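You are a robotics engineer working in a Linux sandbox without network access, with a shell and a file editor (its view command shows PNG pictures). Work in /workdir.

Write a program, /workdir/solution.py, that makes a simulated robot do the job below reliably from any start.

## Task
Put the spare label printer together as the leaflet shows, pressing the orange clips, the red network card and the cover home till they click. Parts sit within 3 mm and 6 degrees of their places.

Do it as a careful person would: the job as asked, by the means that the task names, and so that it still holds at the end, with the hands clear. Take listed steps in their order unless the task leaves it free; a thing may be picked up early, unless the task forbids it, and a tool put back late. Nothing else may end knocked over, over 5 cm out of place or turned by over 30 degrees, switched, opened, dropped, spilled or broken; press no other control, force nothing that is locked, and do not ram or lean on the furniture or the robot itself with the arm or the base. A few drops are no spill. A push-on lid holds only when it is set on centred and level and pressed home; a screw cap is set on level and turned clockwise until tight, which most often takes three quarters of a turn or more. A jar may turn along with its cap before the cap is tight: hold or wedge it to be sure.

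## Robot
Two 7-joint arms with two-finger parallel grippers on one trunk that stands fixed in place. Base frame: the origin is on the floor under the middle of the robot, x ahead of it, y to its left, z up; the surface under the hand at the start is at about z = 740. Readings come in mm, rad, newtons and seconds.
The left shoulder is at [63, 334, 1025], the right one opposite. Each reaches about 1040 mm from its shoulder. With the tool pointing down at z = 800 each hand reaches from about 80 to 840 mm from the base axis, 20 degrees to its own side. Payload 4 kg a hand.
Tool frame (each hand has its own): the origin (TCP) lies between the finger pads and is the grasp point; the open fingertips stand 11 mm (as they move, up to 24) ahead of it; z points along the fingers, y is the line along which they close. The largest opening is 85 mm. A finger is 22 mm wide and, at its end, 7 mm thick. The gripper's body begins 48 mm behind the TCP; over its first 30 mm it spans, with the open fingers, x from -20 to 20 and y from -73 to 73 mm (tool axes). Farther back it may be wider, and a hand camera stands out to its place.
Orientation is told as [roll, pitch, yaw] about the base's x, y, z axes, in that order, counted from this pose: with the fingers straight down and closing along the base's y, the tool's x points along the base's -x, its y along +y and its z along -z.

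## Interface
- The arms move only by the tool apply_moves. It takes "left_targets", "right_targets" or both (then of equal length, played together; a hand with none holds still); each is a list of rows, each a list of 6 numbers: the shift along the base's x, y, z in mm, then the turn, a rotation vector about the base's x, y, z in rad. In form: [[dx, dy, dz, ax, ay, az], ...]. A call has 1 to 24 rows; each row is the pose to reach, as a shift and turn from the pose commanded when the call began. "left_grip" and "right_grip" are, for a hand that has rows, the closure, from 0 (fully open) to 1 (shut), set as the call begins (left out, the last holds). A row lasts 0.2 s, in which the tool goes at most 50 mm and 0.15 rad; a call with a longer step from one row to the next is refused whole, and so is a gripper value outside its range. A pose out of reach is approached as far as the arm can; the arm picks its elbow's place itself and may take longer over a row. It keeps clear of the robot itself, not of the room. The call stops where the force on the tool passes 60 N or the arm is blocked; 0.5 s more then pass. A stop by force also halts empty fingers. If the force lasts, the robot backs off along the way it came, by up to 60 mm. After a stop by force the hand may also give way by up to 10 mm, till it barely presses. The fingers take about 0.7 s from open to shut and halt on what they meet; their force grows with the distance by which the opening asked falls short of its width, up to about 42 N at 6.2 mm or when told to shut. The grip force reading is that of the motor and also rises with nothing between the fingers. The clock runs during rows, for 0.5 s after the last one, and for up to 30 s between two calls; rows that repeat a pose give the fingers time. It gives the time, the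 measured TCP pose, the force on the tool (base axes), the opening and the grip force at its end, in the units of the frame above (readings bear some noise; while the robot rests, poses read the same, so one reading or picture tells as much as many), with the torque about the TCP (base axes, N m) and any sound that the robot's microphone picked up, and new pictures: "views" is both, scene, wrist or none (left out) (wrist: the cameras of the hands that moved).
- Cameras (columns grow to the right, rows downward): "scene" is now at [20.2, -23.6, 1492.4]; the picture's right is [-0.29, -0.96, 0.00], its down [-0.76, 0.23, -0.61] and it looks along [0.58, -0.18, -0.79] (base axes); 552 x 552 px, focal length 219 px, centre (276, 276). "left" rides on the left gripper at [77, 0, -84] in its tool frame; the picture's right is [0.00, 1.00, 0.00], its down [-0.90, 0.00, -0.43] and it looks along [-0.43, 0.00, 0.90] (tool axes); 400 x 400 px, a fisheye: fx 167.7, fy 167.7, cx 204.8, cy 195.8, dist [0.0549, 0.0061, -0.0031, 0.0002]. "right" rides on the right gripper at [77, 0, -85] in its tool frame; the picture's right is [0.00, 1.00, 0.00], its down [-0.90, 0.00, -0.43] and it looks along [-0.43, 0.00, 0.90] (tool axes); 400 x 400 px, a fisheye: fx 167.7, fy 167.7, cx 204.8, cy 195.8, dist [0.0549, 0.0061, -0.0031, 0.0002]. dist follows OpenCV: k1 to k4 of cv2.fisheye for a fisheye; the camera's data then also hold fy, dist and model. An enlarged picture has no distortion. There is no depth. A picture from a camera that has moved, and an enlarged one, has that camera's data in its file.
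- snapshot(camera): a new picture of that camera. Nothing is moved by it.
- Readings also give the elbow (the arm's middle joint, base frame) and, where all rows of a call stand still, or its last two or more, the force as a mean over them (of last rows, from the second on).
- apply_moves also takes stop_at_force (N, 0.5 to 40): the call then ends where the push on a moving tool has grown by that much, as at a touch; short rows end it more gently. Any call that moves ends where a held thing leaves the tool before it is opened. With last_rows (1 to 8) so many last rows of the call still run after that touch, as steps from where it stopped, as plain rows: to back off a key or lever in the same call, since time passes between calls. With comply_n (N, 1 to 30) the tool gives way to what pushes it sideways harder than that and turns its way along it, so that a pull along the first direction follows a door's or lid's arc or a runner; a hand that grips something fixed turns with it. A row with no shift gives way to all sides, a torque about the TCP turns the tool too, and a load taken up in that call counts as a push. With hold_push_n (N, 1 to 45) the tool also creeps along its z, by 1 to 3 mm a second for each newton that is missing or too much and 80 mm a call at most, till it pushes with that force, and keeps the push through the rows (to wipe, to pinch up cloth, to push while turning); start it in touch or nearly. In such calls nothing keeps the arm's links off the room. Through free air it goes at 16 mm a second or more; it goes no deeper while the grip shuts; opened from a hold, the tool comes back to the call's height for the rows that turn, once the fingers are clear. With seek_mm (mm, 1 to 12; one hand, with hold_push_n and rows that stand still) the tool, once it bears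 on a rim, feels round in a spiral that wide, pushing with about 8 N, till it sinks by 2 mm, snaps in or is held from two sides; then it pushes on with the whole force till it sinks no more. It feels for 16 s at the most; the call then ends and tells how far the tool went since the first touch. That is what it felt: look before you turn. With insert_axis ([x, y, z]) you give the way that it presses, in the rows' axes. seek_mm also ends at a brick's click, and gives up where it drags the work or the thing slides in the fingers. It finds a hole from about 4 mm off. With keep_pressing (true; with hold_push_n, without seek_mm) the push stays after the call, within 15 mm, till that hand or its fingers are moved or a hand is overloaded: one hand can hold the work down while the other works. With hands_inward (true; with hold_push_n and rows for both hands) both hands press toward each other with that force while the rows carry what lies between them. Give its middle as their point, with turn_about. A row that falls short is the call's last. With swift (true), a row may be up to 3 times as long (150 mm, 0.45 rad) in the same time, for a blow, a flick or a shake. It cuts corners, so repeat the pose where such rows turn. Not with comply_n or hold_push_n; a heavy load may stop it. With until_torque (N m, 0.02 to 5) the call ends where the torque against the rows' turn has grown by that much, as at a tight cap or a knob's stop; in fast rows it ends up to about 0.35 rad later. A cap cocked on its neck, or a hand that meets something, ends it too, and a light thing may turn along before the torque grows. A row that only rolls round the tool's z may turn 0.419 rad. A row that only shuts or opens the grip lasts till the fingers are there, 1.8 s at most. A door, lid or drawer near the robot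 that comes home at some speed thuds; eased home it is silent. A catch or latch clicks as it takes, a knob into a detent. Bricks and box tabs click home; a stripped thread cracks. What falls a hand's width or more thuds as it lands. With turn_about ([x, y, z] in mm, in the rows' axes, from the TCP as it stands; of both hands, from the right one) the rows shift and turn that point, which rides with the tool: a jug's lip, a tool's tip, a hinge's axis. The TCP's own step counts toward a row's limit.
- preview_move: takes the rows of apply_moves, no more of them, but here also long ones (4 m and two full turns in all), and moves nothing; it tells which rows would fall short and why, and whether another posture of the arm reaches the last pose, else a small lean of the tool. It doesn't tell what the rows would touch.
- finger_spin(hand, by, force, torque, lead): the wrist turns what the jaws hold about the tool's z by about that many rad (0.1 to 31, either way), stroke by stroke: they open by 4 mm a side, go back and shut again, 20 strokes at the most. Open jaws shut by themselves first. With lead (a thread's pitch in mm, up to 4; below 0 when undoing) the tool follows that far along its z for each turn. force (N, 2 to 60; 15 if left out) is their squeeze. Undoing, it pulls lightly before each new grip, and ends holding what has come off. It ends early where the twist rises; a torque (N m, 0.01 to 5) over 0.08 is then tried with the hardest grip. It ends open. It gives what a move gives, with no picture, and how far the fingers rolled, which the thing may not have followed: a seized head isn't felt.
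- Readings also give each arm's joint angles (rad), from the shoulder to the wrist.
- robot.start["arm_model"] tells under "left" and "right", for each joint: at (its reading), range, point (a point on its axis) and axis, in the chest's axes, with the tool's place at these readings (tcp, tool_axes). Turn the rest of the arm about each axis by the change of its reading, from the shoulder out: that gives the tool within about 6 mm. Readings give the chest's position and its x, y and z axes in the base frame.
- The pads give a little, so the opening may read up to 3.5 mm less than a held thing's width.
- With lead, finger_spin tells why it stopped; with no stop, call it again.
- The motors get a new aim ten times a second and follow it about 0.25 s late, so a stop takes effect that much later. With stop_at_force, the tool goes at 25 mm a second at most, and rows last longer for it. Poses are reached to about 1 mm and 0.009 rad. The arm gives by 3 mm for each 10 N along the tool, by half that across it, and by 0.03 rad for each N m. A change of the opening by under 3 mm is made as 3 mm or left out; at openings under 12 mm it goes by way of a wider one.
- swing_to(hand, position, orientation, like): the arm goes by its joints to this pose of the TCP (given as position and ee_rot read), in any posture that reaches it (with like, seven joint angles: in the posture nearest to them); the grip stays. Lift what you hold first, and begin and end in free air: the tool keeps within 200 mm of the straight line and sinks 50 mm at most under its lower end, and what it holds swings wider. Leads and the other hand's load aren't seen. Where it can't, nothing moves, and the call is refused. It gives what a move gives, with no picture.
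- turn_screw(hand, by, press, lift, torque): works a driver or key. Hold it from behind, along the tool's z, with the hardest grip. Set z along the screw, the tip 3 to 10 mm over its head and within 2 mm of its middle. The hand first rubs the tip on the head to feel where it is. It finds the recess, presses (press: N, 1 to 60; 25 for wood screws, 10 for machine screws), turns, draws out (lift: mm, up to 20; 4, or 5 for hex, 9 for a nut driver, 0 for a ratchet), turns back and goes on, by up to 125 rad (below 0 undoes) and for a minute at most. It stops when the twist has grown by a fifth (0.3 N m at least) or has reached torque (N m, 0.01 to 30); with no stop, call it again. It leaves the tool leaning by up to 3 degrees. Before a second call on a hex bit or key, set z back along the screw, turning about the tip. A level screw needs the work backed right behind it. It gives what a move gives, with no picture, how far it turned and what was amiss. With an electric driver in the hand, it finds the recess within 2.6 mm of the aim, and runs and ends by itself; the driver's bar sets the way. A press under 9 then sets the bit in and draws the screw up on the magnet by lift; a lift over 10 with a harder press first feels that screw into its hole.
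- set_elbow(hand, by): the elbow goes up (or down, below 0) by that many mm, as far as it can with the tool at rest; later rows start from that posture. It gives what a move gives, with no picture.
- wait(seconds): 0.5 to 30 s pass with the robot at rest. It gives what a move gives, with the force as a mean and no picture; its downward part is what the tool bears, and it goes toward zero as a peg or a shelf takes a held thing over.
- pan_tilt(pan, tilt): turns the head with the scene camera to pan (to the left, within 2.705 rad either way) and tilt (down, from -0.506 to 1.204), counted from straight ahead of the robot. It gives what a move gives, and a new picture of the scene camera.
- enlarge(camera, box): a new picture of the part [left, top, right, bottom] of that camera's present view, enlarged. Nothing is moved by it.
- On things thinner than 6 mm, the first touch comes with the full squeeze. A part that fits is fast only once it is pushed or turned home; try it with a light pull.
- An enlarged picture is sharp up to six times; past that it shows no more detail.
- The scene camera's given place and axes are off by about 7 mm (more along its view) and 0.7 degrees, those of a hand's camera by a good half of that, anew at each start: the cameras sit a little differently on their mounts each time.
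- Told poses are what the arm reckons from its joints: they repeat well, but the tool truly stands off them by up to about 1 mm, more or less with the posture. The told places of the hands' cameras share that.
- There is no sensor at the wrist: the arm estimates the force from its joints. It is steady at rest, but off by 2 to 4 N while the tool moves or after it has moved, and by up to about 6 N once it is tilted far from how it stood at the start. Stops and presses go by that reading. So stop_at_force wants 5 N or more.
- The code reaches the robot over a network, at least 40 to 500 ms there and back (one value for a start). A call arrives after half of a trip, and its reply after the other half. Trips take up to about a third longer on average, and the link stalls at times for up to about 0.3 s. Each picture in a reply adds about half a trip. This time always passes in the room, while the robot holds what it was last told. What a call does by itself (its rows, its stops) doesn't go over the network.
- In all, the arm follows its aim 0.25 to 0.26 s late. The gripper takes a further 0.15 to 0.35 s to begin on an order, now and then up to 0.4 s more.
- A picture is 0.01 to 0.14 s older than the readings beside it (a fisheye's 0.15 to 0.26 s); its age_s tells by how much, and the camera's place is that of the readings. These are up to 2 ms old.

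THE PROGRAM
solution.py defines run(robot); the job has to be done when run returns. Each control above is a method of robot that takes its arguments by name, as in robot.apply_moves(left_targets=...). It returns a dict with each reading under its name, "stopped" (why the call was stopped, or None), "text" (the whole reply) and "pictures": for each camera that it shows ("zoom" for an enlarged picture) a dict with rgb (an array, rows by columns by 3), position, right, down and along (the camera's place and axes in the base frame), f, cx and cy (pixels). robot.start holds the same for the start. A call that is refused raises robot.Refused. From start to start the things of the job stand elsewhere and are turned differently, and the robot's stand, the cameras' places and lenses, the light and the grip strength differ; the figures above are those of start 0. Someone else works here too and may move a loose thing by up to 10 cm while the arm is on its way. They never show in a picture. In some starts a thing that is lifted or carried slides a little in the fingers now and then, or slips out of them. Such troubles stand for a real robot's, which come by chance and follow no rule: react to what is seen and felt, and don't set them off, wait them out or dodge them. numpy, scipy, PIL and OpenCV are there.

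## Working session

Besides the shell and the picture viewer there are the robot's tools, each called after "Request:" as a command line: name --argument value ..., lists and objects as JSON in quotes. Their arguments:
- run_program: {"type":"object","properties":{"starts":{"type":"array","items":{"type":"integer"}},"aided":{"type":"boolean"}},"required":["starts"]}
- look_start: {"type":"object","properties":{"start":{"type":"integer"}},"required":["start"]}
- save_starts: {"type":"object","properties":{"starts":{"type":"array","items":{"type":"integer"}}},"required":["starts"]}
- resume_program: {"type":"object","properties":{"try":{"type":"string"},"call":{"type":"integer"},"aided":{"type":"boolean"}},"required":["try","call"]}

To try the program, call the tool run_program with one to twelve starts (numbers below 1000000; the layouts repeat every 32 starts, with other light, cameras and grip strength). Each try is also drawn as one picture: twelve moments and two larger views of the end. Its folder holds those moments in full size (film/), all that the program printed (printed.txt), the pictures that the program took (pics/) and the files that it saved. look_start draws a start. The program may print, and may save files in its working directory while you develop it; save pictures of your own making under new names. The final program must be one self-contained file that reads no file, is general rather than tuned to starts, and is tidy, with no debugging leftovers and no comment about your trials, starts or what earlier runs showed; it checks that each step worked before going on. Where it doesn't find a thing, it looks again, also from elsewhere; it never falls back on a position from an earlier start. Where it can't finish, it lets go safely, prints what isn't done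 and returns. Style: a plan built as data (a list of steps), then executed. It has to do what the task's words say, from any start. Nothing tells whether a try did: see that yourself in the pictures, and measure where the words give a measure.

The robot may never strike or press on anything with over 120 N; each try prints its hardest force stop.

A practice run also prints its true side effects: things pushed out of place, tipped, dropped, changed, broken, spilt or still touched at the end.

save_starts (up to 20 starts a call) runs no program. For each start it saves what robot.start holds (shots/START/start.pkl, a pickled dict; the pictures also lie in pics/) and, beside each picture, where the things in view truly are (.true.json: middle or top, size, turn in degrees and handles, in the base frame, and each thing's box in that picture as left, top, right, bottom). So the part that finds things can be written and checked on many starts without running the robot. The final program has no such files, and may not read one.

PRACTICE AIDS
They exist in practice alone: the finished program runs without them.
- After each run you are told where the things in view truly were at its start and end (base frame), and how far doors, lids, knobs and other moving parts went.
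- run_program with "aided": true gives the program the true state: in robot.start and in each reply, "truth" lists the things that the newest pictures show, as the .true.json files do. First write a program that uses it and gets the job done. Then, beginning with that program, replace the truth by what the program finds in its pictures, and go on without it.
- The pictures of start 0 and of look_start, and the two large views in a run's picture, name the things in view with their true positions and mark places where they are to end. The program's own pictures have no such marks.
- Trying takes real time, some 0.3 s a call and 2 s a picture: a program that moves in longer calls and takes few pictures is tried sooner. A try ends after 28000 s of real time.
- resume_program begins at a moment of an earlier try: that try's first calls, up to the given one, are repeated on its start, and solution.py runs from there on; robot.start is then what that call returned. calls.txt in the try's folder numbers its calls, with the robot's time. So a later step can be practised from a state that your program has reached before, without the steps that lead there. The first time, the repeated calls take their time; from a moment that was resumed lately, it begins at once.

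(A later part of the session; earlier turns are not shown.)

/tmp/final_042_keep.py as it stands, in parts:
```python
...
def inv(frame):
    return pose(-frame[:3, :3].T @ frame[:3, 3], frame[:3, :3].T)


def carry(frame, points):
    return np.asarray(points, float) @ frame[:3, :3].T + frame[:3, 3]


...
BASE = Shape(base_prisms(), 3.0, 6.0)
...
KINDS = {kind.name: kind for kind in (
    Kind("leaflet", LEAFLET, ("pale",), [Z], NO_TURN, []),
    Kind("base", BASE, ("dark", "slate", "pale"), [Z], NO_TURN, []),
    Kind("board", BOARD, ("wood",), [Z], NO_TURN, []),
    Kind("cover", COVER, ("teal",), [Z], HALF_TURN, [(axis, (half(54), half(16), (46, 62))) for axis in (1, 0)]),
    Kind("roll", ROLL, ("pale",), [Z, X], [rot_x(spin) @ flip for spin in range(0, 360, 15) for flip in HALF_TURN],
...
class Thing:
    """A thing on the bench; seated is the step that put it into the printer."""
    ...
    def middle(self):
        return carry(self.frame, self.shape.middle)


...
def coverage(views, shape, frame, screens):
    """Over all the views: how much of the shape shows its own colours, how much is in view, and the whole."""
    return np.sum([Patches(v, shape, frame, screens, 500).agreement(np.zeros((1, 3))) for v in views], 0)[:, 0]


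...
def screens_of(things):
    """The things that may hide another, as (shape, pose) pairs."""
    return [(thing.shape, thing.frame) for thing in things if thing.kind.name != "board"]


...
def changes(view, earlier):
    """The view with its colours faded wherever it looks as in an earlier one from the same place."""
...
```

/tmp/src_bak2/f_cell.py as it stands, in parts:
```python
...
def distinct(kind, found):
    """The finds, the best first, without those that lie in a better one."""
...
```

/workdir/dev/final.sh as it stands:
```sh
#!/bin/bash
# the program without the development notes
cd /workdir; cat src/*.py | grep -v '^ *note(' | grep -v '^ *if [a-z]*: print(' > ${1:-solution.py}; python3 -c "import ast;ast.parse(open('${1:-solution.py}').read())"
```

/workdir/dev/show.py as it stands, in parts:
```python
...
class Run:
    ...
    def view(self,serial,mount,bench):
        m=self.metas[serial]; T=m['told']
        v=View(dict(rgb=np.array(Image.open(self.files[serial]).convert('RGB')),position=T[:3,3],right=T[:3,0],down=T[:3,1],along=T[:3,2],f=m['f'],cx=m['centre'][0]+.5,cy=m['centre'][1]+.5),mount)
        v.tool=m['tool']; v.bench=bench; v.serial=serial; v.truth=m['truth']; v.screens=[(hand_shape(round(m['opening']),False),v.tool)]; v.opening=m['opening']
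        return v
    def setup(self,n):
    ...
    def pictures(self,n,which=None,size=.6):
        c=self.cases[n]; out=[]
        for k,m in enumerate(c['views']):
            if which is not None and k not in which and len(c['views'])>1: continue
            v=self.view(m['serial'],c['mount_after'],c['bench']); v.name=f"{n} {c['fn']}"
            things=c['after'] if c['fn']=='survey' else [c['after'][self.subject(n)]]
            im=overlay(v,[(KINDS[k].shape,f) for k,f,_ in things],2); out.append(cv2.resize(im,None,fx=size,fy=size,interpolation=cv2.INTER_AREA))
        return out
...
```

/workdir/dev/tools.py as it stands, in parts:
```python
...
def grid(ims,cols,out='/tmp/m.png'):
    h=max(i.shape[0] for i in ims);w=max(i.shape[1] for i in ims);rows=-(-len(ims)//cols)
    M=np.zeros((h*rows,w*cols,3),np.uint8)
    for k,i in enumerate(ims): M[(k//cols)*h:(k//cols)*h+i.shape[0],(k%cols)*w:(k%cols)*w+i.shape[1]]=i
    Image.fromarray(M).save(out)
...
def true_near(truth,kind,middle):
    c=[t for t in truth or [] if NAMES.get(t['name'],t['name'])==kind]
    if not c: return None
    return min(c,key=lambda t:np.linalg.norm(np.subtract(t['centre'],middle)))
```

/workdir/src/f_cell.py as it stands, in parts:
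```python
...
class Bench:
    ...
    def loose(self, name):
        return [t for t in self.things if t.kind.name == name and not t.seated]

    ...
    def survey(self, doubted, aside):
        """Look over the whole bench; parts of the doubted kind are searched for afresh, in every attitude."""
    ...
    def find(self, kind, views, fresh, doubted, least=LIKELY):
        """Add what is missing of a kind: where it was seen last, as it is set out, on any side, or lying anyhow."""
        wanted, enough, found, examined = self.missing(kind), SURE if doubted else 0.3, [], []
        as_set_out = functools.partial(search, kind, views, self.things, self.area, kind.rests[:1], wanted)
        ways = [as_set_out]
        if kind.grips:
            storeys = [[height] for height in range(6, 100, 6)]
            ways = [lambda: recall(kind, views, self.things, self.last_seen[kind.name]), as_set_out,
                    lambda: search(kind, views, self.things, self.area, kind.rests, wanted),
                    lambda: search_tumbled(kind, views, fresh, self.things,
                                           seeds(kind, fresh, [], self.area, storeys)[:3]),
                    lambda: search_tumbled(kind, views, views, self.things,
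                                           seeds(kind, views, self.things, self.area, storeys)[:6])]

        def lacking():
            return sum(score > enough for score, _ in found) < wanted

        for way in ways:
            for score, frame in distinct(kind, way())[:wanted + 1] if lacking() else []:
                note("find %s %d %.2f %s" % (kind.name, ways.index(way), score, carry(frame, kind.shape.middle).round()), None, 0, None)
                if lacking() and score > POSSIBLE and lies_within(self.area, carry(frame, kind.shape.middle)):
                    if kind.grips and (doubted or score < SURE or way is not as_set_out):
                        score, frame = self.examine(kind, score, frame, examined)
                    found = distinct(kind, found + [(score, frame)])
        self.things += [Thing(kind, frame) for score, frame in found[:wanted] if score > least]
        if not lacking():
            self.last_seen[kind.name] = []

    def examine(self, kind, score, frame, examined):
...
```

```bash
cd /workdir; export OMP_NUM_THREADS=1 OPENBLAS_NUM_THREADS=1; ls dev; cat dev/show.py; cat src/c3_sight.py
```

```text
base.pkl
base16.py
base2.pkl
basefit.py
common.py
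det.py
drag_exp.py
drop.py
e1.py
e2.py
e3.py
e4.py
e5.py
e6.py
e7.py
e8.py
ends.py
fallplan.py
falls.py
falls.txt
final.sh
first.py
firsts.py
log.py
log.sh
log2.sh
mk.sh
mont.py
note.py
par.sh
partfit.py
plan_test.py
pp.py
precover.py
show.py
sub.py
sv.py
tools.py
track.py
exec(open('/workdir/dev/tools.py').read())
def note(*a): pass
class Run:
    def __init__(self,name):
        self.dir=glob.glob(f'/workdir/runs/{name}')[0]; self.cases={}; self.metas={}
        with open(self.dir+'/cases.pkl','rb') as f:
            while True:
                try: c=pickle.load(f)
                except EOFError: break
                self.cases[c['n']]=c
                for m in c['views']: self.metas[m['serial']]=m
        self.files=sorted(glob.glob(self.dir+'/pics/*_zoom.png'),key=lambda f:int(os.path.basename(f).split('_')[0]))
    def view(self,serial,mount,bench):
        m=self.metas[serial]; T=m['told']
        v=View(dict(rgb=np.array(Image.open(self.files[serial]).convert('RGB')),position=T[:3,3],right=T[:3,0],down=T[:3,1],along=T[:3,2],f=m['f'],cx=m['centre'][0]+.5,cy=m['centre'][1]+.5),mount)
        v.tool=m['tool']; v.bench=bench; v.serial=serial; v.truth=m['truth']; v.screens=[(hand_shape(round(m['opening']),False),v.tool)]; v.opening=m['opening']
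        return v
    def setup(self,n):
        c=self.cases[n]; run=self; queue=[m['serial'] for m in c['views']]
        class A:
            mount=c['mount']; bench=c['bench']; load=None; side='right'; taken=[]
            tool=c['views'][0]['tool'] if c['views'] else None; opening=c['views'][0]['opening'] if c['views'] else 85
            def enlarge(s,*a): s.taken.append(run.view(queue.pop(0),s.mount,s.bench)); return s.taken[-1]
            close_up=enlarge
            def __getattr__(s,k):
                if k=='lengths': return np.array([420.,400,300])
                if k=='shoulder': return np.array([63.,-334,1025])
                return lambda *a:(np.zeros(6) if k=='polar' else pose((400,-300,1000),HAND_DOWN))
        b=Bench(A(),Counter(s.kind for s in PLAN)); b.travel=lambda *a:None
        for k,f,s in c['before']:
            t=Thing(KINDS[k],f); t.seated=next((p for p in PLAN if p.label==s),s); b.things.append(t)
            if k=='base': b.base=t
        if c['load']: b.arm.load=Load(b.things[c['load'][0]],*c['load'][1:])
        if c['fn']=='survey': b.round_views=[self.view(s,c['mount'],c['bench']) for s in c['round']]
        sv=[x for x in self.cases.values() if x['fn']=='survey' and x['n']<n]
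        if sv: b.clutter=sv[-1]['clutter']; b.area=sv[-1]['area']
        args=[b.things[a] if t=='thing' else [self.view(s,c['mount'],c['bench']) for s in a] if t=='views' else a for t,a in c['args']]
        if c['fn']=='sight_load' and not args: args=[True]
        return b,args
    def replay(self,n):
        b,args=self.setup(n)
        try: r=getattr(b,self.cases[n]['fn'])(*args)
        except Trouble as e: r=e
        return b,args,r
    def subject(self,n):
        c=self.cases[n]
        return c['args'][0][1] if c['fn'] in('sight','inspect') else c['load'][0] if c['fn']=='sight_load' else [k for k,_,_ in c['before']].index('base')
    def pictures(self,n,which=None,size=.6):
        c=self.cases[n]; out=[]
        for k,m in enumerate(c['views']):
            if which is not None and k not in which and len(c['views'])>1: continue
            v=self.view(m['serial'],c['mount_after'],c['bench']); v.name=f"{n} {c['fn']}"
            things=c['after'] if c['fn']=='survey' else [c['after'][self.subject(n)]]
            im=overlay(v,[(KINDS[k].shape,f) for k,f,_ in things],2); out.append(cv2.resize(im,None,fx=size,fy=size,interpolation=cv2.INTER_AREA))
        return out
if __name__=='__main__':
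    r=Run(sys.argv[1]); ims=[]
    for a in sys.argv[2:]:
        n,*w=map(int,a.split('.')); ims+=r.pictures(n,w or None)
    grid(ims,3 if len(ims)!=4 else 2)
# ---------------------------------------------------------------------------
# Colours, and finding things by them
# ---------------------------------------------------------------------------
# Measured against the bench top: hue (degrees), saturation and brightness, then the spreads of
# saturation, of the colour across its hue, and of brightness
COLOURS = {"bench": (-159, 0.27, -0.1, 0.04, 0.025, 0.3), "wood": (-52, 0.37, 0.0, 0.055, 0.035, 0.35),
           "orange": (-52, 0.9, -0.3, 0.25, 0.09, 0.45), "red": (-4, 0.85, -0.4, 0.28, 0.08, 0.4),
           "blue": (138, 0.78, -0.6, 0.18, 0.08, 0.4), "yellow": (-77, 0.85, -0.4, 0.25, 0.15, 0.4),
           "green": (-151, 0.75, -0.4, 0.22, 0.09, 0.4), "teal": (169, 0.54, -0.8, 0.11, 0.05, 0.35),
           "dark": (170, 0.1, -1.15, 0.13, 0.08, 0.33), "slate": (127, 0.1, -0.6, 0.045, 0.04, 0.3),
           "pale": (-52, 0.01, 0.2, 0.07, 0.06, 0.45)}
DARKS, GREYS = ("dark", "slate"), ("pale", "dark", "slate")
SEEN_AS = {"dark": DARKS, "grey": GREYS, "steel": GREYS, "paper": ("pale", "slate"),
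           "sheet": (*GREYS, "teal"), "pane": (*DARKS, "teal"), "bore": (*GREYS, "wood"),
           "pine": ("green",), "skirt": ("orange",), "hand": tuple(COLOURS)}
SURE, LIKELY, POSSIBLE = 0.42, 0.25, 0.12
NEUTRAL = np.array([0.25, 0.1])
AREA_LOW, AREA_HIGH, CELL = np.array([200, -1000]), np.array([1100, 300]), 3.0


def looks(colour):
    return SEEN_AS.get(colour, (colour,))


def chroma(logs):
    return logs[..., [0, 2]] - logs[..., 1:2]


def bench_colour(views):
    """The commonest colour (as logarithms) that the views show."""
    logs = np.vstack([view.logs()[::6, ::6].reshape(-1, 3) for view in views])
    counts, *edges = np.histogram2d(*chroma(logs).T, bins=60, range=[(-0.75, 0.45), (-0.6, 0.6)])
    greenish = np.where(edges[0][1:, None] < -0.12, cv2.GaussianBlur(counts, (0, 0), 1.0), 0)
    peak = np.unravel_index(greenish.argmax(), counts.shape)
    near = np.linalg.norm(chroma(logs) - [edges[0][peak[0]] + 0.01, edges[1][peak[1]] + 0.01], axis=1) < 0.06
    return np.median(logs[near], axis=0)


def colour_shares(logs):
    """For each colour, the chance (in 255ths) that each pixel has it; the logarithms are counted from the bench's."""
    flat, level = chroma(logs) - NEUTRAL.astype(np.float32), logs.mean(2)
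    odds = {}
    for name, (hue, saturation, brightness, *spreads) in COLOURS.items():
        along, across = (flat @ rot_z(hue)[:2, :2].astype(np.float32)).transpose(2, 0, 1)
        misses = (along - saturation, across, level - brightness)
        odds[name] = (1 + sum((m / s) ** 2 for m, s in zip(misses, spreads)) / 8) ** -5.5 / float(np.prod(spreads))
    total = sum(odds.values())
    return {name: (255 * value / total).astype(np.uint8) for name, value in odds.items()}


class Patches:
    """A sample of the surface of a shape as one view shows it, with the colours to be expected."""

    def __init__(self, view, shape, frame, screens=(), count=200):
        eye = carry(inv(frame), view.eye)
        chosen = np.flatnonzero((unit(eye - shape.skin) * shape.skin_normals).sum(1) > 0.15)
        share = min(1.0, count / max(len(chosen), 1))
        chosen = np.random.default_rng(0).permutation(chosen)[:count]
        chosen = chosen[~shape.hides(eye, shape.skin[chosen], 0.02)]
        self.view, self.points, self.colours = view, carry(frame, shape.skin[chosen]), shape.skin_colours[chosen]
        self.areas = shape.skin_normals[chosen] @ frame[:3, :3].T * shape.skin_areas[chosen, None] / share
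        self.open = ~view.screened(self.points, screens)

    def agreement(self, shifts):
        """For each shift of the shape, as solid angles: what shows its own colour, what is in view, the whole."""
        points = self.points + shifts[:, None]
        rays, pixels = self.view.eye - points, self.view.project(points)
        whole = (rays * self.areas).sum(2) / (rays ** 2).sum(2) ** 1.5
        seen = whole * self.open * self.view.shows(pixels)
        good = np.zeros(len(shifts))
        for colour in np.unique(self.colours):
            mine = self.colours == colour
            good += (sample(self.view.coloured(looks(colour)), pixels[:, mine]) * seen[:, mine]).sum(1)
        return good, seen.sum(1), whole.sum(1)


def coverage(views, shape, frame, screens):
    """Over all the views: how much of the shape shows its own colours, how much is in view, and the whole."""
    return np.sum([Patches(v, shape, frame, screens, 500).agreement(np.zeros((1, 3))) for v in views], 0)[:, 0]


def likeness(views, shape, frame, screens, least):
    """The share of the shape's surface that shows its own colours; less if under the least share is in view."""
    good, seen, whole = coverage(views, shape, frame, screens)
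    return float(good / max(seen, least * whole / len(views), 1e-9))


def apartness(views, shape, frame, screens):
    """The share of the rim round the shape that shows bare bench or board, where no known thing is."""
    bare, count, prior = 0.0, 0.0, 50.0
    for view in views:
        reach = int(5 * view.focal / np.linalg.norm(view.eye - carry(frame, shape.middle))) + 3
        rim = silhouettes(view, [(shape, frame)], reach) & ~silhouettes(view, [(shape, frame)], 3)
        free = rim & ~silhouettes(view, [*view.screens, *screens], max(reach // 3, 3))
        bare, count = bare + view.coloured(("bench", "wood"))[free].sum(), count + free.sum()
        prior += 0.03 * rim.sum()
    return float((bare + 0.8 * prior) / (count + prior))


def lattice(reach, first=X, second=Y, count=7):
    ticks = np.linspace(-reach, reach, count)
    return (ticks[:, None, None] * first + ticks[None, :, None] * second).reshape(-1, 3)


def best_shift(views, shape, frame, shifts, screens=()):
    """The shift with which the shape best covers its colours, as (merit, pose)."""
    good, seen, _ = np.sum([Patches(v, shape, frame, screens).agreement(shifts) for v in views], axis=0)
    merit = good - (1 + (shape.radius / 150) ** 2) * (seen - good)
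    return merit.max(), shifted(frame, shifts[merit.argmax()])


def screens_of(things):
    """The things that may hide another, as (shape, pose) pairs."""
    return [(thing.shape, thing.frame) for thing in things if thing.kind.name != "board"]


def silhouettes(view, screens, margin=2, colours=COLOURS):
    """Which pixels the (shape, pose) pairs cover with parts that may look like these colours."""
    mask = np.zeros(view.rgb.shape[:2], np.uint8)
    for shape, frame in screens:
        for prism in shape.prisms:
            local = carry(inv(view.frame) @ frame, prism.corners)
            if local[:, 2].max() > 10 and set(looks(prism.colour)) & set(colours):
                pixels = np.clip(view.pixels(local), -2e4, 2e4).round().astype(np.int32)
                cv2.fillConvexPoly(mask, cv2.convexHull(pixels), 1)
    return cv2.dilate(mask, np.ones((2 * margin + 1,) * 2, np.uint8)) > 0


def grid_lens(view, level):
    """The matrix that takes cells of the bench's grid, raised to this height, to pixels of the view."""
    cells = np.array([[0, CELL, AREA_LOW[0]], [CELL, 0, AREA_LOW[1]], [0, 0, level], [0, 0, 1]])
    lens = np.array([[view.focal, 0, view.centre[0]], [0, view.focal, view.centre[1]], [0, 0, 1]])
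    return lens @ inv(view.frame)[:3] @ cells


def from_above(view, image, level):
    """An image of the view, laid out on the bench's grid at this height."""
    size = ((AREA_HIGH - AREA_LOW) / CELL).astype(int)[::-1]
    return cv2.warpPerspective(image, grid_lens(view, level), tuple(size),
                               flags=cv2.INTER_LINEAR | cv2.WARP_INVERSE_MAP)


def bench_extent(views):
    """The cells of the grid that lie on the bench top."""
    green = functools.reduce(np.maximum, (from_above(view, view.coloured(("bench",)), BENCH) for view in views)) > 0.7
    cells = cv2.findNonZero(cv2.erode(green.astype(np.uint8), np.ones((7, 7), np.uint8)))
    return cv2.fillConvexPoly(np.zeros(green.shape, np.uint8), cv2.convexHull(cells), 1) > 0


def lies_within(area, point):
    cell = ((point[:2] - AREA_LOW) // CELL).astype(int)
    return bool(np.all((cell >= 0) & (cell < area.shape)) and area[tuple(cell)])


def seeds(kind, views, known, area, storeys):
    """Points over the area where the kind's colours show apart from the known things, likeliest first.

    Each storey is a list of heights that are judged together.
    """
    extent = np.sort(kind.shape.high - kind.shape.low)
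    votes = {height: np.zeros((*area.shape, 2), np.float32) for heights in storeys for height in heights}
    for view in views:
        open_pixels = (~silhouettes(view, view.screens + screens_of(known), 2, kind.marks)).astype(np.float32)
        if kind.grips:
            open_pixels *= cv2.warpPerspective(area.astype(np.uint8), grid_lens(view, BENCH), open_pixels.shape[::-1])
        layer = cv2.blur(np.dstack([view.coloured(kind.marks) * open_pixels, open_pixels]), (3, 3))
        for height in votes:
            votes[height] += from_above(view, layer, BENCH + height)
    area = area & (AREA_LOW[0] + CELL * np.arange(len(area))[:, None] > 650 * (kind.name == "leaflet"))

    def warmth(height):
        share = votes[height][..., 0] / (votes[height][..., 1] + 0.3)
        return cv2.GaussianBlur((area * share) ** 2, (0, 0), extent[1] / 4 / CELL)

    heat = np.dstack([sum(map(warmth, heights)) for heights in storeys])
    span = int(extent[2] / CELL) | 1
    peaks = np.argwhere((heat == ndimage.maximum_filter(heat, (span, span, 7))) & (heat > 0.02))
    return [np.r_[AREA_LOW + CELL * peak[:2], BENCH + storeys[peak[2]][0]]
            for peak in sorted(peaks, key=lambda p: -heat[tuple(p)])]


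def best_views(views, shape, place, screens, count):
    """The views that show most of what may stand at a place."""
    points = place + lattice(0.6 * shape.radius, count=5)
    shown = np.array([(v.shows(v.project(points)) & ~v.screened(points, screens)).mean() for v in views])
    merit = shown / np.sqrt([np.linalg.norm(v.eye - place) for v in views])
    return [views[i] for i in np.argsort(-merit)[:count] if shown[i] > 0.4 * shown.max()]


def showing(views, shape, frame, share):
    """The views whose picture takes in more than this share of the shape."""
    return [view for view in views if view.shows(view.project(carry(frame, shape.skin[::20]))).mean() > share]


def neighbours(things, place, reach):
    return [t for t in things if np.linalg.norm((t.middle - place)[:2]) < t.shape.radius + reach]


def support_level(place, known):
    """The height of what a thing at this place stands on."""
    for thing in known:
        top = {"board": 7.0, "base": FLOOR}.get(thing.kind.name)
        if top and np.all(np.abs(carry(inv(thing.frame), np.r_[place[:2], BENCH])[:2]) < thing.shape.high[:2]):
            return BENCH + top
    return BENCH


def guesses(kind, views, place, level, rests, screens):
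    """The poses about a place that best cover the kind's colours."""
    shape, found = kind.shape, []
    for up in rests:
        turn = upright(up)
        twofold = any(np.allclose(turn @ same @ turn.T, rot_z(180), atol=0.01) for same in kind.turns)
        yaws = range(-120, -59, 10) if kind.name == "leaflet" else range(0, 180 if twofold else 360, 15)
        ring = [best_shift(views, shape, resting(shape, rot_z(yaw) @ turn, place, level),
                           lattice(0.5 * shape.radius), screens) for yaw in yaws]
        found += [here for i, here in enumerate(ring) if here[0] >= max(ring[i - 1][0], ring[(i + 1) % len(ring)][0])]
    for _, frame in sorted(found, key=lambda item: -item[0])[:2 + len(rests)]:
        for step in (6.0, 2.0, 0.7)[:2 + (shape.radius > 100)]:
            turned = [nudged(frame, carry(frame, shape.middle), np.r_[0, 0, 0, 0, 0, k * step]) for k in (-1, 0, 1)]
            _, frame = best_of(best_shift(views, shape, f, lattice(step / 36 * shape.radius), screens) for f in turned)
        yield frame


def judge(views, shape, frame, freedom, widths, screens, least=0.6, leeway=0.0, **how):
    """Fit a pose to the edges; gives a score (0 to 1) for edges and colours together, and the pose.

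    The leeway is the share of the score that is kept where a sheen washes out all colour.
    """
    frame, support = fit(views, shape, frame, freedom, widths, screens, **how)
    return support * (leeway + (1 - leeway) * likeness(views, shape, frame, screens, least)), frame


def best_of(fits):
    return max(fits, key=lambda item: item[0])


def lying(level):
    """The freedom of a thing that rests at this level; ribs and walls may raise it, the bench top doesn't."""
    return ON_BENCH + np.r_[0, 0, 0.6 * (level > BENCH), 0, 0, 0]


def laid_flat(kind, frame, level):
    """The nearest pose in which the thing rests at the level."""
    ups = [turn @ up for up in kind.rests for turn in kind.turns]
    turn = upright(frame[:3, :3] @ max(ups, key=lambda up: frame[2, :3] @ up)) @ frame[:3, :3]
    return resting(kind.shape, turn, carry(frame, kind.shape.middle), level)


def squared(kind, frame):
    """The pose of a round part with the spin about its axis taken out."""
    if kind.name in ("roller", "roll") and abs(frame[2, 0]) < 0.9:
        return frame @ pose(rotation=upright(unit(frame[2, :3] * [0, 1, 1])).T)
    return frame


def distinct(kind, found):
    """The finds, the best first, without those that lie in a better one."""
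    kept = []
    for score, frame in sorted(found, key=lambda item: -item[0]):
        if all(misfit(kind, frame, other)[0] > 15 for _, other in kept):
            kept.append((score, frame))
    return kept


def plausibility(kind, frame, known):
    """Less than 1 for a part's pose that lies in or reaches into other things, or that nothing holds up."""
    if not kind.grips:
        return 1.0
    near, middle = neighbours(known, frame[:3, 3], 150), carry(frame, kind.shape.middle[None])
    if any(t.shape.distance(carry(inv(t.frame), middle))[0] < -4 for t in near):
        return 0.2
    above = lowest(kind.shape, frame) - BENCH
    apart = kind.shape.distance(carry(inv(frame), cloud_of(near))).min(initial=99)
    at_rest = above < 3 and gap(frame, laid_flat(kind, frame, BENCH))[1] < 12
    return 1.0 if min(above, apart) > -3 and (at_rest or apart < 4) else 0.55


def likeliest(kind, fits, views, known, screens):
    """The best of the fits, once it is weighed how each stands among the other things."""
    least = 0.5 * best_of(fits)[0]
    return best_of((score * apartness(views, kind.shape, frame, screens) * plausibility(kind, frame, known),
                    squared(kind, frame)) for score, frame in fits if score >= least)


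def search(kind, views, known, area, rests, wanted=1):
    """What looks like the kind at rest, as (score, pose), the best first."""
    found = []
    heights = [height for height in (6, 18, 34) if height < np.max(kind.shape.high - kind.shape.low)]
    for *place, _ in seeds(kind, views, known, area, [heights])[:14]:
        if sum(score > SURE for score, _ in found) >= wanted:
            break
        level = support_level(place, known)
        middle = np.r_[place, level + 10]
        screens = screens_of(neighbours(known, middle, kind.shape.radius + 70))
        chosen = best_views(views, kind.shape, middle, screens, 4 if kind.grips else 8)
        if chosen:
            look = functools.partial(judge, chosen, kind.shape, freedom=lying(level), screens=screens, leeway=0.2)
            widths = (*(w for w in (16.0, 12.0, 8.0, 4.0) if w < kind.shape.radius / 15), *MEDIUM)
            fits = [look(frame, widths=widths) for frame in guesses(kind, chosen, place, level, rests, screens)]
            if kind.grips and best_of(fits)[0] > 0.18:
                fits += [look(laid_flat(kind, other, level), widths=widths)
                         for other in look_alikes(kind, best_of(fits)[1]) for widths in (COARSE, MEDIUM)]
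            found = distinct(kind, found + [likeliest(kind, fits, chosen, known, screens)])
    return found


def recall(kind, views, known, frames):
    """How well the views show the kind about each of these poses, as (score, pose)."""
    found = []
    for frame in frames:
        middle = carry(frame, kind.shape.middle)
        screens = screens_of(neighbours(known, middle, kind.shape.radius + 70))
        chosen = best_views(views, kind.shape, middle, screens, 4)
        found.append(judge(chosen, kind.shape, frame, ON_BENCH, COARSE, screens) if chosen else (0, frame))
    return found


def search_leaflet(views, area):
    """The leaflet's stand, in a list; its printed lines may pass for its ends, so it is tried all along its width."""
    kind = KINDS["leaflet"]
    return [Thing(kind, best_of(judge(showing(views, LEAFLET, frame, 0.02), LEAFLET, frame @ pose(shift * X),
                                      ON_BENCH, COARSE, []) for shift in range(-80, 81, 10))[1])
            for _, frame in search(kind, views, [], area, [Z])[:1]]


def changes(view, earlier):
    """The view with its colours faded wherever it looks as in an earlier one from the same place."""
    pixels = np.indices(view.rgb.shape[:2]).T.swapaxes(0, 1)[..., ::-1]
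    now, before = view.logs(), sample(earlier.logs(), earlier.project(view.ground(pixels, BENCH + 30)))
    before, around = before + np.median(now - before, axis=(0, 1)).astype(np.float32), np.ones((3, 3), np.uint8)
    excess = np.maximum(now - cv2.dilate(before, around), cv2.erode(before, around) - now).max(2)
    faded = copy.copy(view)
    faded.weight = np.clip(cv2.GaussianBlur(excess, (0, 0), 1.0) / 0.12, 0.1, 1)
    return faded


@functools.lru_cache(maxsize=None)
def attitudes(name):
    """Turns about 25 degrees apart that leave no way of lying untried."""
    same = KINDS[name].turns + [rot_x(spin) for spin in range(0, 360, 15) if name == "roller"]
    kept, taken = [], np.zeros((0, 9))
    for turn in Rotation.random(4000, random_state=0).as_matrix():
        if np.all(taken @ turn.ravel() < 1 + 2 * np.cos(np.radians(25))):
            kept.append(turn)
            taken = np.vstack([taken, (turn @ same).reshape(-1, 9)])
    return kept


def block(reach, count):
    return np.array(list(itertools.product(np.linspace(-reach, reach, count), repeat=3)))


@functools.lru_cache(maxsize=None)
def mix_ups(name):
    """The turns, none of them a symmetry, after which a part fills about the same box."""
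    kind = KINDS[name]
    extent, kept = kind.shape.high - kind.shape.low, [np.eye(3)]
    same = kind.turns + [rot_x(spin) for spin in (90, 180, 270) if name == "roller"]
    for turn in Rotation.create_group("O").as_matrix():
        if np.abs(np.abs(turn) @ extent - extent).max() < 7 and not any(
                np.allclose(turn, other @ alike, atol=0.01) for other in kept for alike in same):
            kept.append(turn)
    return kept


def look_alikes(kind, frame):
    """The pose, and the poses that it may be mistaken for."""
    return [frame @ pose(kind.shape.middle - turn @ kind.shape.middle, turn) for turn in mix_ups(kind.name)]


def tumbled_guesses(kind, views, place, screens):
    """The poses about a place, any way up, that best cover the kind's colours."""
    shape = kind.shape
    tried = [best_shift(views, shape, pose(place - turn @ shape.middle, turn), block(0.35 * shape.radius, 5))
             for turn in attitudes(kind.name)]
    for _, frame in sorted(tried, key=lambda item: -item[0])[:10]:
        for step in (12, 8, 5, 3):
            turned = [nudged(frame, carry(frame, shape.middle), np.r_[0, 0, 0, step * axis])
                      for axis in (0 * X, X, -X, Y, -Y, Z, -Z)]
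            _, frame = best_of(best_shift(views, shape, f, block(step / 80 * shape.radius, 3), screens) for f in turned)
        yield frame


def search_tumbled(kind, views, clues, known, places):
    """What looks like the kind lying any way up at the places, as (score, pose); the clues are views to guess by."""
    found = []
    for *place, height in places:
        place = np.r_[place, max(height, support_level(place, known) + np.min(kind.shape.high - kind.shape.low) / 2)]
        screens = screens_of(neighbours(known, place, kind.shape.radius + 70))
        chosen, telling = (best_views(some, kind.shape, place, screens, 4) for some in (views, clues))
        if chosen and telling:
            look = functools.partial(judge, chosen, kind.shape, freedom=ANY_WAY, screens=screens, leeway=0.2)
            fits = [look(frame, widths=COARSE) for frame in tumbled_guesses(kind, telling, place, screens)]
            fits += [look(other, widths=widths)
                     for other in look_alikes(kind, best_of(fits)[1]) for widths in (COARSE, MEDIUM)]
            score, frame = likeliest(kind, fits, chosen, known, screens)
            found.append((0.9 * score, frame))
            if score > SURE:
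                break
    return found


def reconsider(kind, views, frame, known):
    """How a find most likely lies, judged by views taken close round it, as (score, pose)."""
    middle = carry(frame, kind.shape.middle)
    screens, level = screens_of(neighbours(known, middle, kind.shape.radius + 70)), support_level(middle, known)
    look = functools.partial(judge, views, kind.shape, screens=screens, leeway=0.2)
    tries = list(itertools.product(look_alikes(kind, frame), (COARSE, MEDIUM)))
    flat = [look(laid_flat(kind, other, level), lying(level), widths) for other, widths in tries]
    free = [look(other, ANY_WAY, widths) for other, widths in tries]
    found = [likeliest(kind, flat + [(0.9 * score, other) for score, other in free], views, known, screens)]
    if found[0][0] < SURE:
        found += search_tumbled(kind, views, views, known, [middle])
    return best_of(found)


def side_wall(area):
    """Points of a wall along the right end of the bench."""
    edge = AREA_LOW[1] + CELL * np.flatnonzero(area.any(0))[0] - 30
    return np.array([(x, edge, z) for x in range(0, 1100, 20) for z in range(int(BENCH), 1300, 20)])


def clutter_in(views, known, area):
    """Points that no view shows to be free, where some view shows what is none of the known things."""
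    points, layers = [], []
    for view in views:
        bare = view.coloured(("bench",)) > 0.5
        strange = ~bare & ~silhouettes(view, view.screens + [(t.shape, t.frame) for t in known], 6)
        layers.append(np.dstack([bare, strange]).astype(np.uint8) * 100)
    for height in range(3, 40, 6):
        bare, strange = np.max([from_above(v, layer, BENCH + height) for v, layer in zip(views, layers)], 0).T > 70
        taken = cv2.morphologyEx((strange & ~bare & area.T).astype(np.uint8), cv2.MORPH_OPEN, np.ones((3, 3)))
        cells = np.argwhere(taken.T)
        points.append(np.c_[AREA_LOW + CELL * cells, np.full(len(cells), BENCH + height)])
    return np.vstack(points)
```

```bash
cd /workdir; export OMP_NUM_THREADS=1 OPENBLAS_NUM_THREADS=1; sed -n '/ 40 /,/ 45 /p' runs/050_start93/log.txt | cut -c1-140; cat > /tmp/v.py <<'E'
import sys; sys.argv=['x']; __name__='x'
exec(open('/workdir/dev/show.py').read())
r=Run('050_start93'); c=r.cases[42]; print(len(c['views']), c['views'][0]['serial'])
ims=r.pictures(41,size=.5)+r.pictures(42,[32,33,36,37,38,39,40,41,42,43,44],size=.5)
grid(ims,4)
E
python3 /tmp/v.py
```

```text
   40 load 0.75 0.76 bar 0.75 d [0.0, -0.1, -0.0] a [-0.1, 0.1, -0.0]
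   40 down bar 0.00 d [0.5, 0.3, 0.2] a [0.0, -0.1, 0.4]
bar via right 6.7 10.0 (28, 20) [0. 1.] 0.0
   41 sight bar 0.33 d [-0.0, -1.4, 0.2] a [-0.5, 0.0, -0.0]
peel bar: the bar is not where it was
   42 calibrate base 0.68 d [0.2, 0.0, -0.0] a [-0.0, 0.0, 0.0]
      find bar 0 0.35 [380. -39. 784.]
   42 examine bar 0.38 d [-0.0, -0.1, -0.6] a [-1.8, 0.0, 0.0]
      find bar 1 0.19 [ 188. -258.  745.]
      find bar 1 0.12 [ 195. -407.  754.]
      find bar 2 0.38 [380. -39. 784.]
   42 examine bar 0.38 d [-0.0, -0.0, -0.6] a [-1.9, 0.0, 0.0]
      find bar 2 0.21 [ 189. -413.  745.]
      find bar 3 0.21 [ 563. -225.  722.]
   42 examine bar 0.17 d [-48.6, 9.7, 2.5] a [-7.6, 71.5, -157.9]
      find bar 3 0.20 [ 578. -237.  762.]
   42 examine bar 0.44 d [-31.5, -13.3, -1.1] a [48.5, 10.1, 75.8]
   42 survey: [('bar', [599, -239, 789], [-0.01, 0.91, -0.41])] 14 26294
bar via drag [  6. -34.   0.]
   43 calibrate base 0.67 d [-0.1, -0.0, -0.0] a [-0.0, -0.0, -0.0]
      find bar 0 0.25 [ 598. -271.  789.]
   43 examine bar 0.33 d [2.6, 10.3, 26.9] a [-29.9, -2.5, -3.3]
   43 survey: [] 14 23044
bar via drag [ 18. -30.   0.]
   44 calibrate base 0.68 d [-0.2, -0.1, 0.0] a [-0.0, 0.0, 0.0]
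      find bar 0 0.16 [ 616. -270.  787.]
   44 examine bar 0.22 d [9.7, 21.1, 24.9] a [-23.6, 4.5, 43.8]
      find bar 1 0.15 [ 607. -364.  784.]
   44 examine bar 0.17 d [-26.4, 0.5, -13.5] a [71.4, -74.1, 98.3]
      find bar 1 0.11 [ 683. -389.  754.]
      find bar 2 0.38 [380. -39. 784.]
   44 examine bar 0.41 d [-0.0, -0.2, -0.3] a [0.4, 0.0, 0.0]
      find bar 2 0.16 [ 580. -364.  784.]
   44 audit 0.66 head 0.36 d [-2.2, -2.0, 6.6] a [6.6, -10.0, -1.2]
   44 survey: [] 14 19830
head via right 5.4 16.0 (34, 26) [0. 1.] 0.0
   45 sight head 0.79 d [0.4, 0.2, -0.2] a [-0.1, -0.0, -0.4]
44 123
```

View /tmp/m.png

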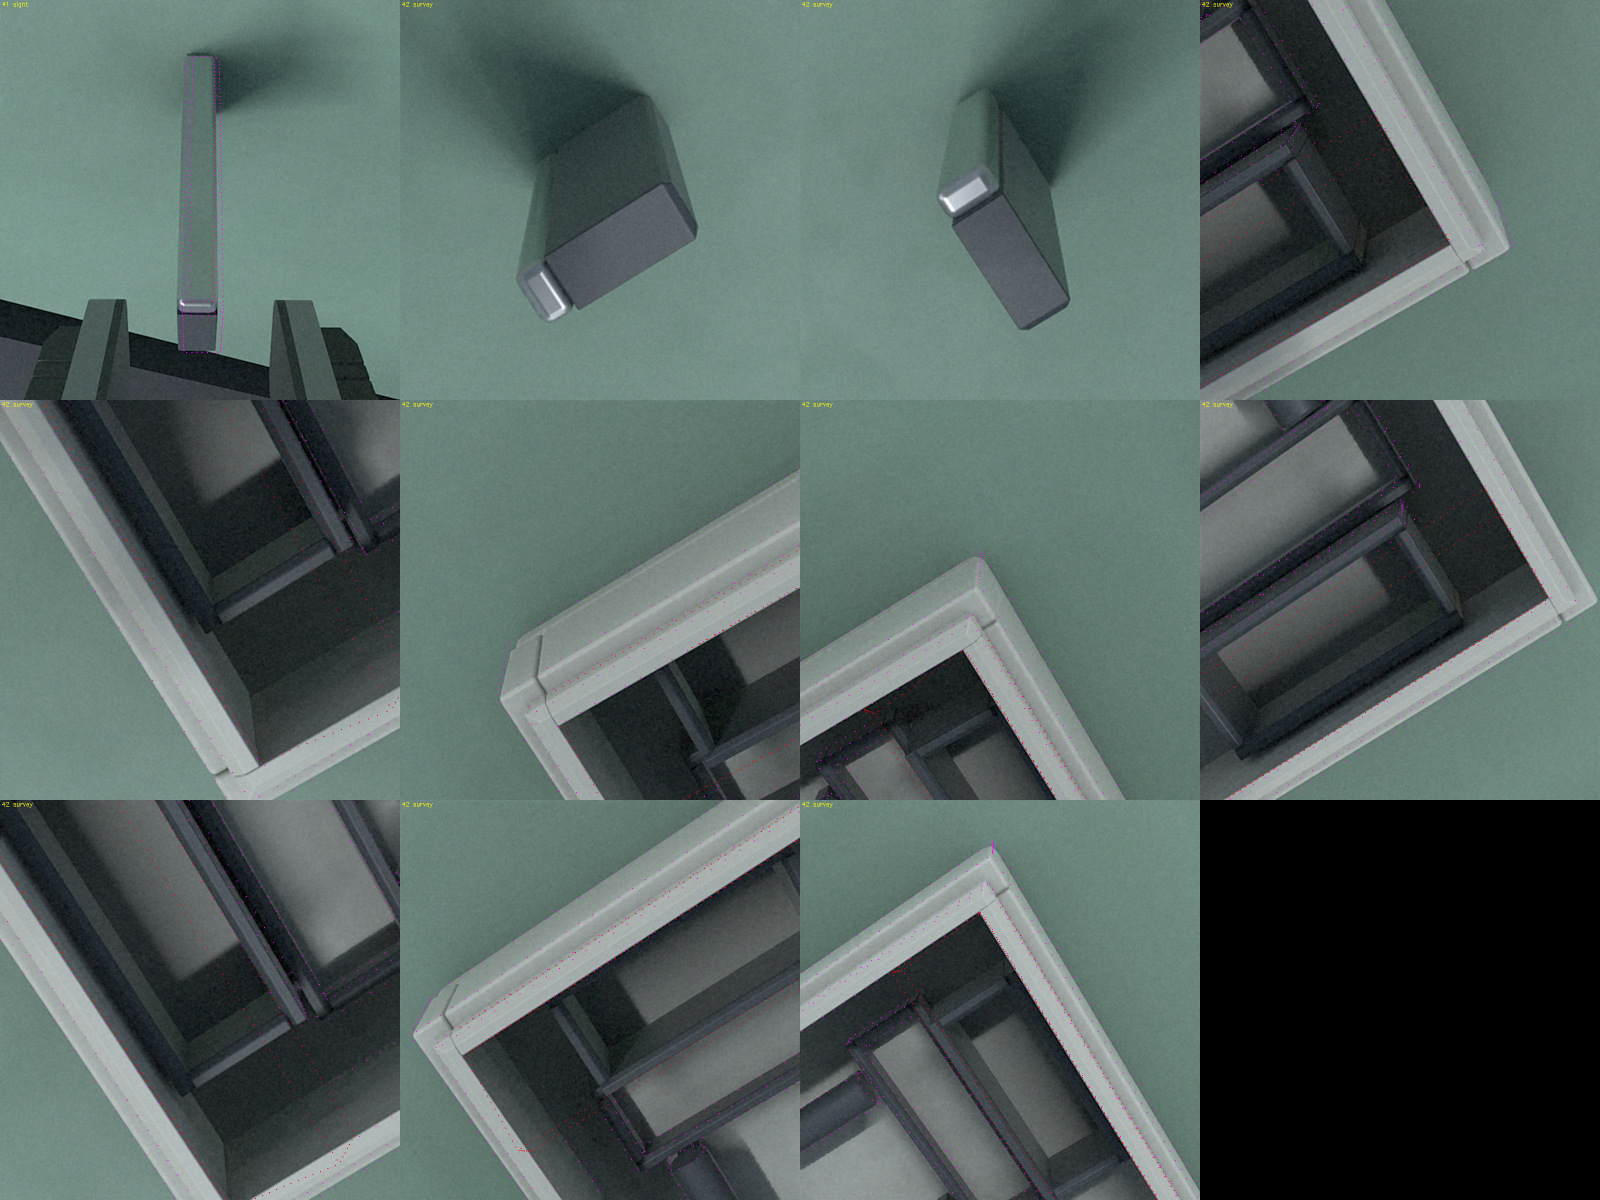

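```bash
cd /workdir; export OMP_NUM_THREADS=1 OPENBLAS_NUM_THREADS=1; sed -n '/^class View/,/^class Trace/p' src/c1_view.py | grep -n -A6 'def coloured'; cat > /tmp/nov.py <<'E'
import sys; __name__='x'
exec(open('/workdir/dev/show.py').read())
for d in sorted(glob.glob('/workdir/runs/0[2-5]*/cases.pkl')):
    name=d.split('/')[-2]
    try: r=Run(name)
    except Exception as e: continue
    tidy=None
    for n,c in sorted(r.cases.items()):
        if c['fn']=='inspect' and not c['error'] and len(c['views'])==4:
            nxt=r.cases.get(n+1); i=c['args'][0][1]
            if nxt and i<len(nxt['before']) and nxt['before'][i][2]: tidy=[m['serial'] for m in c['views']]
        if c['fn']!='survey' or c['error'] or len(c['views'])<32: continue
        now=[m['serial'] for m in c['views'][28:32]]
        things=[Thing(KINDS[k],f) for k,f,s in c['after']]; base=next(t for t in things if t.kind.name=='base')
        for t,(k,f,s) in zip(things,c['after']):
            if tidy and t.kind.grips and not s and np.all(np.abs(carry(inv(base.frame),t.middle)[:2])<BASE.high[:2]):
                R=[r.view(x,c['mount_after'],c['bench']) for x in now]; T=[r.view(x,c['mount_after'],c['bench']) for x in tidy]
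                fresh=[changes(a,b) for a,b in zip(R,T)]; sc=screens_of([o for o in things if o is not t])
                share=coverage(fresh,t.shape,f,sc)[0]/max(coverage(R,t.shape,f,sc)[0],1e-9)
                tr=true_near(R[0].truth,k,t.middle) if R[0].truth else None
                print(name[:3]+name[9:],n,k,round(share,2),carry(inv(base.frame),t.middle).round().astype(int).tolist(),'' if tr is None else round(float(np.linalg.norm(np.subtract(tr['centre'],t.middle)))),flush=True)
        tidy=tidy or now
E
time python3 /tmp/nov.py > /tmp/nov.txt; wc -l /tmp/nov.txt; sort -k4 -n /tmp/nov.txt | tr -d '[],' | paste - - - | cut -c1-170
```

```text
27:    def coloured(self, names):
28-        """For each pixel, the chance that it has one of these colours."""
29-        return self.weight / 255 * sum(self.shares[name] for name in names).astype(np.float32)
30-
31-    @property
32-    def frame(self):
33-        return self.told @ self.mount
0 /tmp/nov.txtTraceback (most recent call last):
  File "/tmp/nov.py", line 17, in <module>
    R=[r.view(x,c['mount_after'],c['bench']) for x in now]; T=[r.view(x,c['mount_after'],c['bench']) for x in tidy]
       ~~~~~~^^^^^^^^^^^^^^^^^^^^^^^^^^^^^^^
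  File "<string>", line 15, in view
IndexError: list index out of range

real	0m0.885s
user	0m0.799s
sys	0m0.053s
```

```bash
cd /workdir; export OMP_NUM_THREADS=1 OPENBLAS_NUM_THREADS=1; sed -i 's/^    tidy=None/    if len(r.files)<len(r.metas): continue\n    tidy=None/' /tmp/nov.py; time python3 /tmp/nov.py > /tmp/nov.txt; wc -l /tmp/nov.txt; sort -k4 -n /tmp/nov.txt | tr -d '[],' | paste - - - | cut -c1-170; df -h /workdir | tail -1
```

```text
45 /tmp/nov.txt
05093 43 bar 0.15 63 55 47 	05093 42 bar 0.16 66 52 48 	03266 35 roller 0.17 -68 63 50 135
03266 34 roller 0.19 -76 -26 7 83	03266 38 roller 0.19 -76 -5 6 92	03266 31 roller 0.22 -76 -41 8 79
05093 44 head 0.77 -2 -39 57 	03264 125 battery 0.87 62 53 47 2	03574 5 roller 0.92 32 -55 48 1
03575 130 battery 0.92 43 69 61 3	03778 37 bar 0.95 64 -54 69 1	03575 29 head 0.96 -57 18 48 1
03776 118 battery 0.96 -8 -29 70 2	03776 57 roll 0.96 -46 11 62 2	03776 5 roller 0.97 0 -35 30 1
03777 5 roller 0.97 12 -71 50 1	03779 5 roller 0.97 37 -35 40 1	03797 33 head 0.97 11 -93 46 2
03567 136 cover 0.98 -11 5 81 1	03237 144 cover 0.99 13 10 81 2	03796 91 guide 0.99 -27 14 36 4
03796 93 guide 0.99 -27 12 38 1	03797 66 guide 0.99 -36 57 44 2	03798 110 guide 0.99 65 45 46 1
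03047 51 roll 1.0 -2 50 51 1	03171 45 roll 1.0 -26 50 52 1	03237 111 card 1.0 -43 60 54 1
03237 33 clip 1.0 -6 -79 20 1	03237 90 guide 1.0 -15 4 39 1	03239 74 roll 1.0 1 50 52 1
03264 22 clip 1.0 -60 0 21 1	03566 21 clip 1.0 55 -29 21 1	03566 22 clip 1.0 55 -30 22 1
03566 23 clip 1.0 55 -29 21 1	03566 24 clip 1.0 55 -30 21 1	03566 25 clip 1.0 55 -29 21 1
03566 26 clip 1.0 55 -29 21 1	03566 27 clip 1.0 55 -30 21 1	03566 28 clip 1.0 55 -29 21 1
03566 29 clip 1.0 55 -29 22 1	03567 103 card 1.0 -46 59 54 2	03568 24 clip 1.0 55 -12 20 1
03574 22 clip 1.0 -70 -98 51 1	03777 66 roll 1.0 -4 50 52 0	03798 29 clip 1.0 17 -27 21 1
/dev/vda        252G  6.8G   75G   9% /
real	0m23.879s
user	0m22.303s
sys	0m1.462s
```

```bash
cd /workdir; export OMP_NUM_THREADS=1 OPENBLAS_NUM_THREADS=1; python3 - <<'E'
p='src/f_cell.py'; s=open(p).read()
s=s.replace("""                    found = distinct(kind, found + [(score, frame)])
        self.things += [Thing(kind, frame) for score, frame in found[:wanted] if score > least]
        if not lacking():
            self.last_seen[kind.name] = []
""","""                    found = distinct(kind, found + [(score * self.novelty(kind.shape, frame, fresh), frame)])
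        self.things += [Thing(kind, frame) for score, frame in found[:wanted] if score > least]
        if not lacking():
            self.last_seen[kind.name] = []

    def novelty(self, shape, frame, fresh):
        \"\"\"Less than 1 for a find in the printer where nothing has changed, since ribs may pass for a dark part.\"\"\"
        if not fresh or np.any(np.abs(carry(inv(self.base.frame) @ frame, shape.middle)[:2]) > BASE.high[:2]):
            return 1.0
        changed, shown = (coverage(some, shape, frame, screens_of(self.things))[0] for some in (fresh, self.round_views))
        return 0.6 if changed < 0.4 * shown else 1.0
""")
s=s.replace("""        changed, shown = (coverage(some, shape, frame, screens_of(self.things))[0] for some in (fresh, self.round_views))
""","""        screens = screens_of(self.things)
        changed, shown = (coverage(views, shape, frame, screens)[0] for views in (fresh, self.round_views))
""")
open(p,'w').write(s)
E
cat > /tmp/v.py <<'E'
import sys; __name__='x'
exec(open('/workdir/dev/show.py').read())
def note(what,thing,score,frame,*a): print(what, thing and round(score,2))
r=Run('050_start93'); b,args=r.setup(42)
b.calibrated=True; b.tidy_views=[r.view(m['serial'],r.cases[42]['mount'],r.cases[42]['bench']) for m in r.cases[33]['views']]
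print(r.cases[33]['fn'], args)
b.survey(*args); print([(t.kind.name,t.middle.round()) for t in b.loose('bar')])
E
python3 /tmp/v.py
```

```text
inspect ['bar', array([ -6, -15,  10,   0,   0,  15])]
calibrate 0.68
find bar 0 0.35 [380. -39. 784.] None
examine 0.38
find bar 1 0.19 [ 188. -258.  745.] None
find bar 1 0.12 [ 195. -407.  754.] None
find bar 2 0.38 [380. -39. 784.] None
examine 0.38
find bar 2 0.21 [ 189. -413.  745.] None
find bar 3 0.21 [ 563. -225.  722.] None
examine 0.17
find bar 3 0.20 [ 578. -237.  762.] None
examine 0.44
find bar 4 0.35 [380. -39. 784.] None
examine 0.38
find bar 4 0.18 [ 855. -118.  779.] NoneTraceback (most recent call last):
  File "/tmp/v.py", line 7, in <module>
    b.survey(*args); print([(t.kind.name,t.middle.round()) for t in b.loose('bar')])
    ~~~~~~~~^^^^^^^
  File "src", line 1535, in survey
  File "src", line 1637, in find
  File "src", line 1656, in examine
  File "src", line 1596, in look_round
  File "<string>", line 23, in enlarge
IndexError: pop from empty list
```

```bash
cd /workdir; cp -r src /tmp/src_bak11; dev/final.sh; cp solution.py /tmp/final_051.py; awk 'length>120' solution.py | wc -l; grep -n 'note(\|print(' solution.py; diff /tmp/final_042.py solution.py
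```

```text
0
1888:                print(f"leaving the work: {trouble}")
1977:            print(f"{step.label}: sits in its place and was pressed twice, but no click was heard")
2064:                print(f"{step.label}: {trouble}")
2087:    print("Not done: " + ", ".join(left_over) if left_over else "The printer is put together.")
1200a1201,1202
> # How far a carried part may sink in the fingers unnoticed
> SLIDE = 13.0
1377a1380,1383
>     def is_free(path, least, sag=0.0):
>         return all(room(shifted(between(a, b, share), -sag * UP)) > least for a, b in zip(path, path[1:])
>                    for share in np.linspace(1, 0, int(gap(a, b)[0] / 30) + 1, endpoint=False))
> 
1382,1385c1388,1390
<         path = [start, raised(start, extra, inward), *(raised(tool, extra, 0) for tool in middle), end, target]
<         if all(room(between(a, b, share)) > needed for a, b in zip([arm.tool] + path, path)
<                for share in np.linspace(1, 0, int(gap(a, b)[0] / 30) + 1, endpoint=False)):
<             return path
---
>         aloft = [start, raised(start, extra, inward), *(raised(tool, extra, 0) for tool in middle), end]
>         if is_free([arm.tool, *aloft, target], needed) and (load is None or is_free(aloft, min(needed, 0), SLIDE)):
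>             return [*aloft, target]
1628c1633
<                     found = distinct(kind, found + [(score, frame)])
---
>                     found = distinct(kind, found + [(score * self.novelty(kind.shape, frame, fresh), frame)])
1632a1638,1645
>     def novelty(self, shape, frame, fresh):
>         """Less than 1 for a find in the printer where nothing has changed, since ribs may pass for a dark part."""
>         if not fresh or np.any(np.abs(carry(inv(self.base.frame) @ frame, shape.middle)[:2]) > BASE.high[:2]):
>             return 1.0
>         screens = screens_of(self.things)
>         changed, shown = (coverage(views, shape, frame, screens)[0] for views in (fresh, self.round_views))
>         return 0.6 if changed < 0.4 * shown else 1.0
> 
1912c1925,1926
<         high = max(CRUISE + 8 - lowest(thing.shape, move.goal), step.sink + 20)
---
>         top = cloud_of([bench.base] + [t for t in bench.things if t.seated])[:, 2].max()
>         high = max(max(CRUISE, top + SLIDE) + 8 - lowest(thing.shape, move.goal), step.sink + 20)
```

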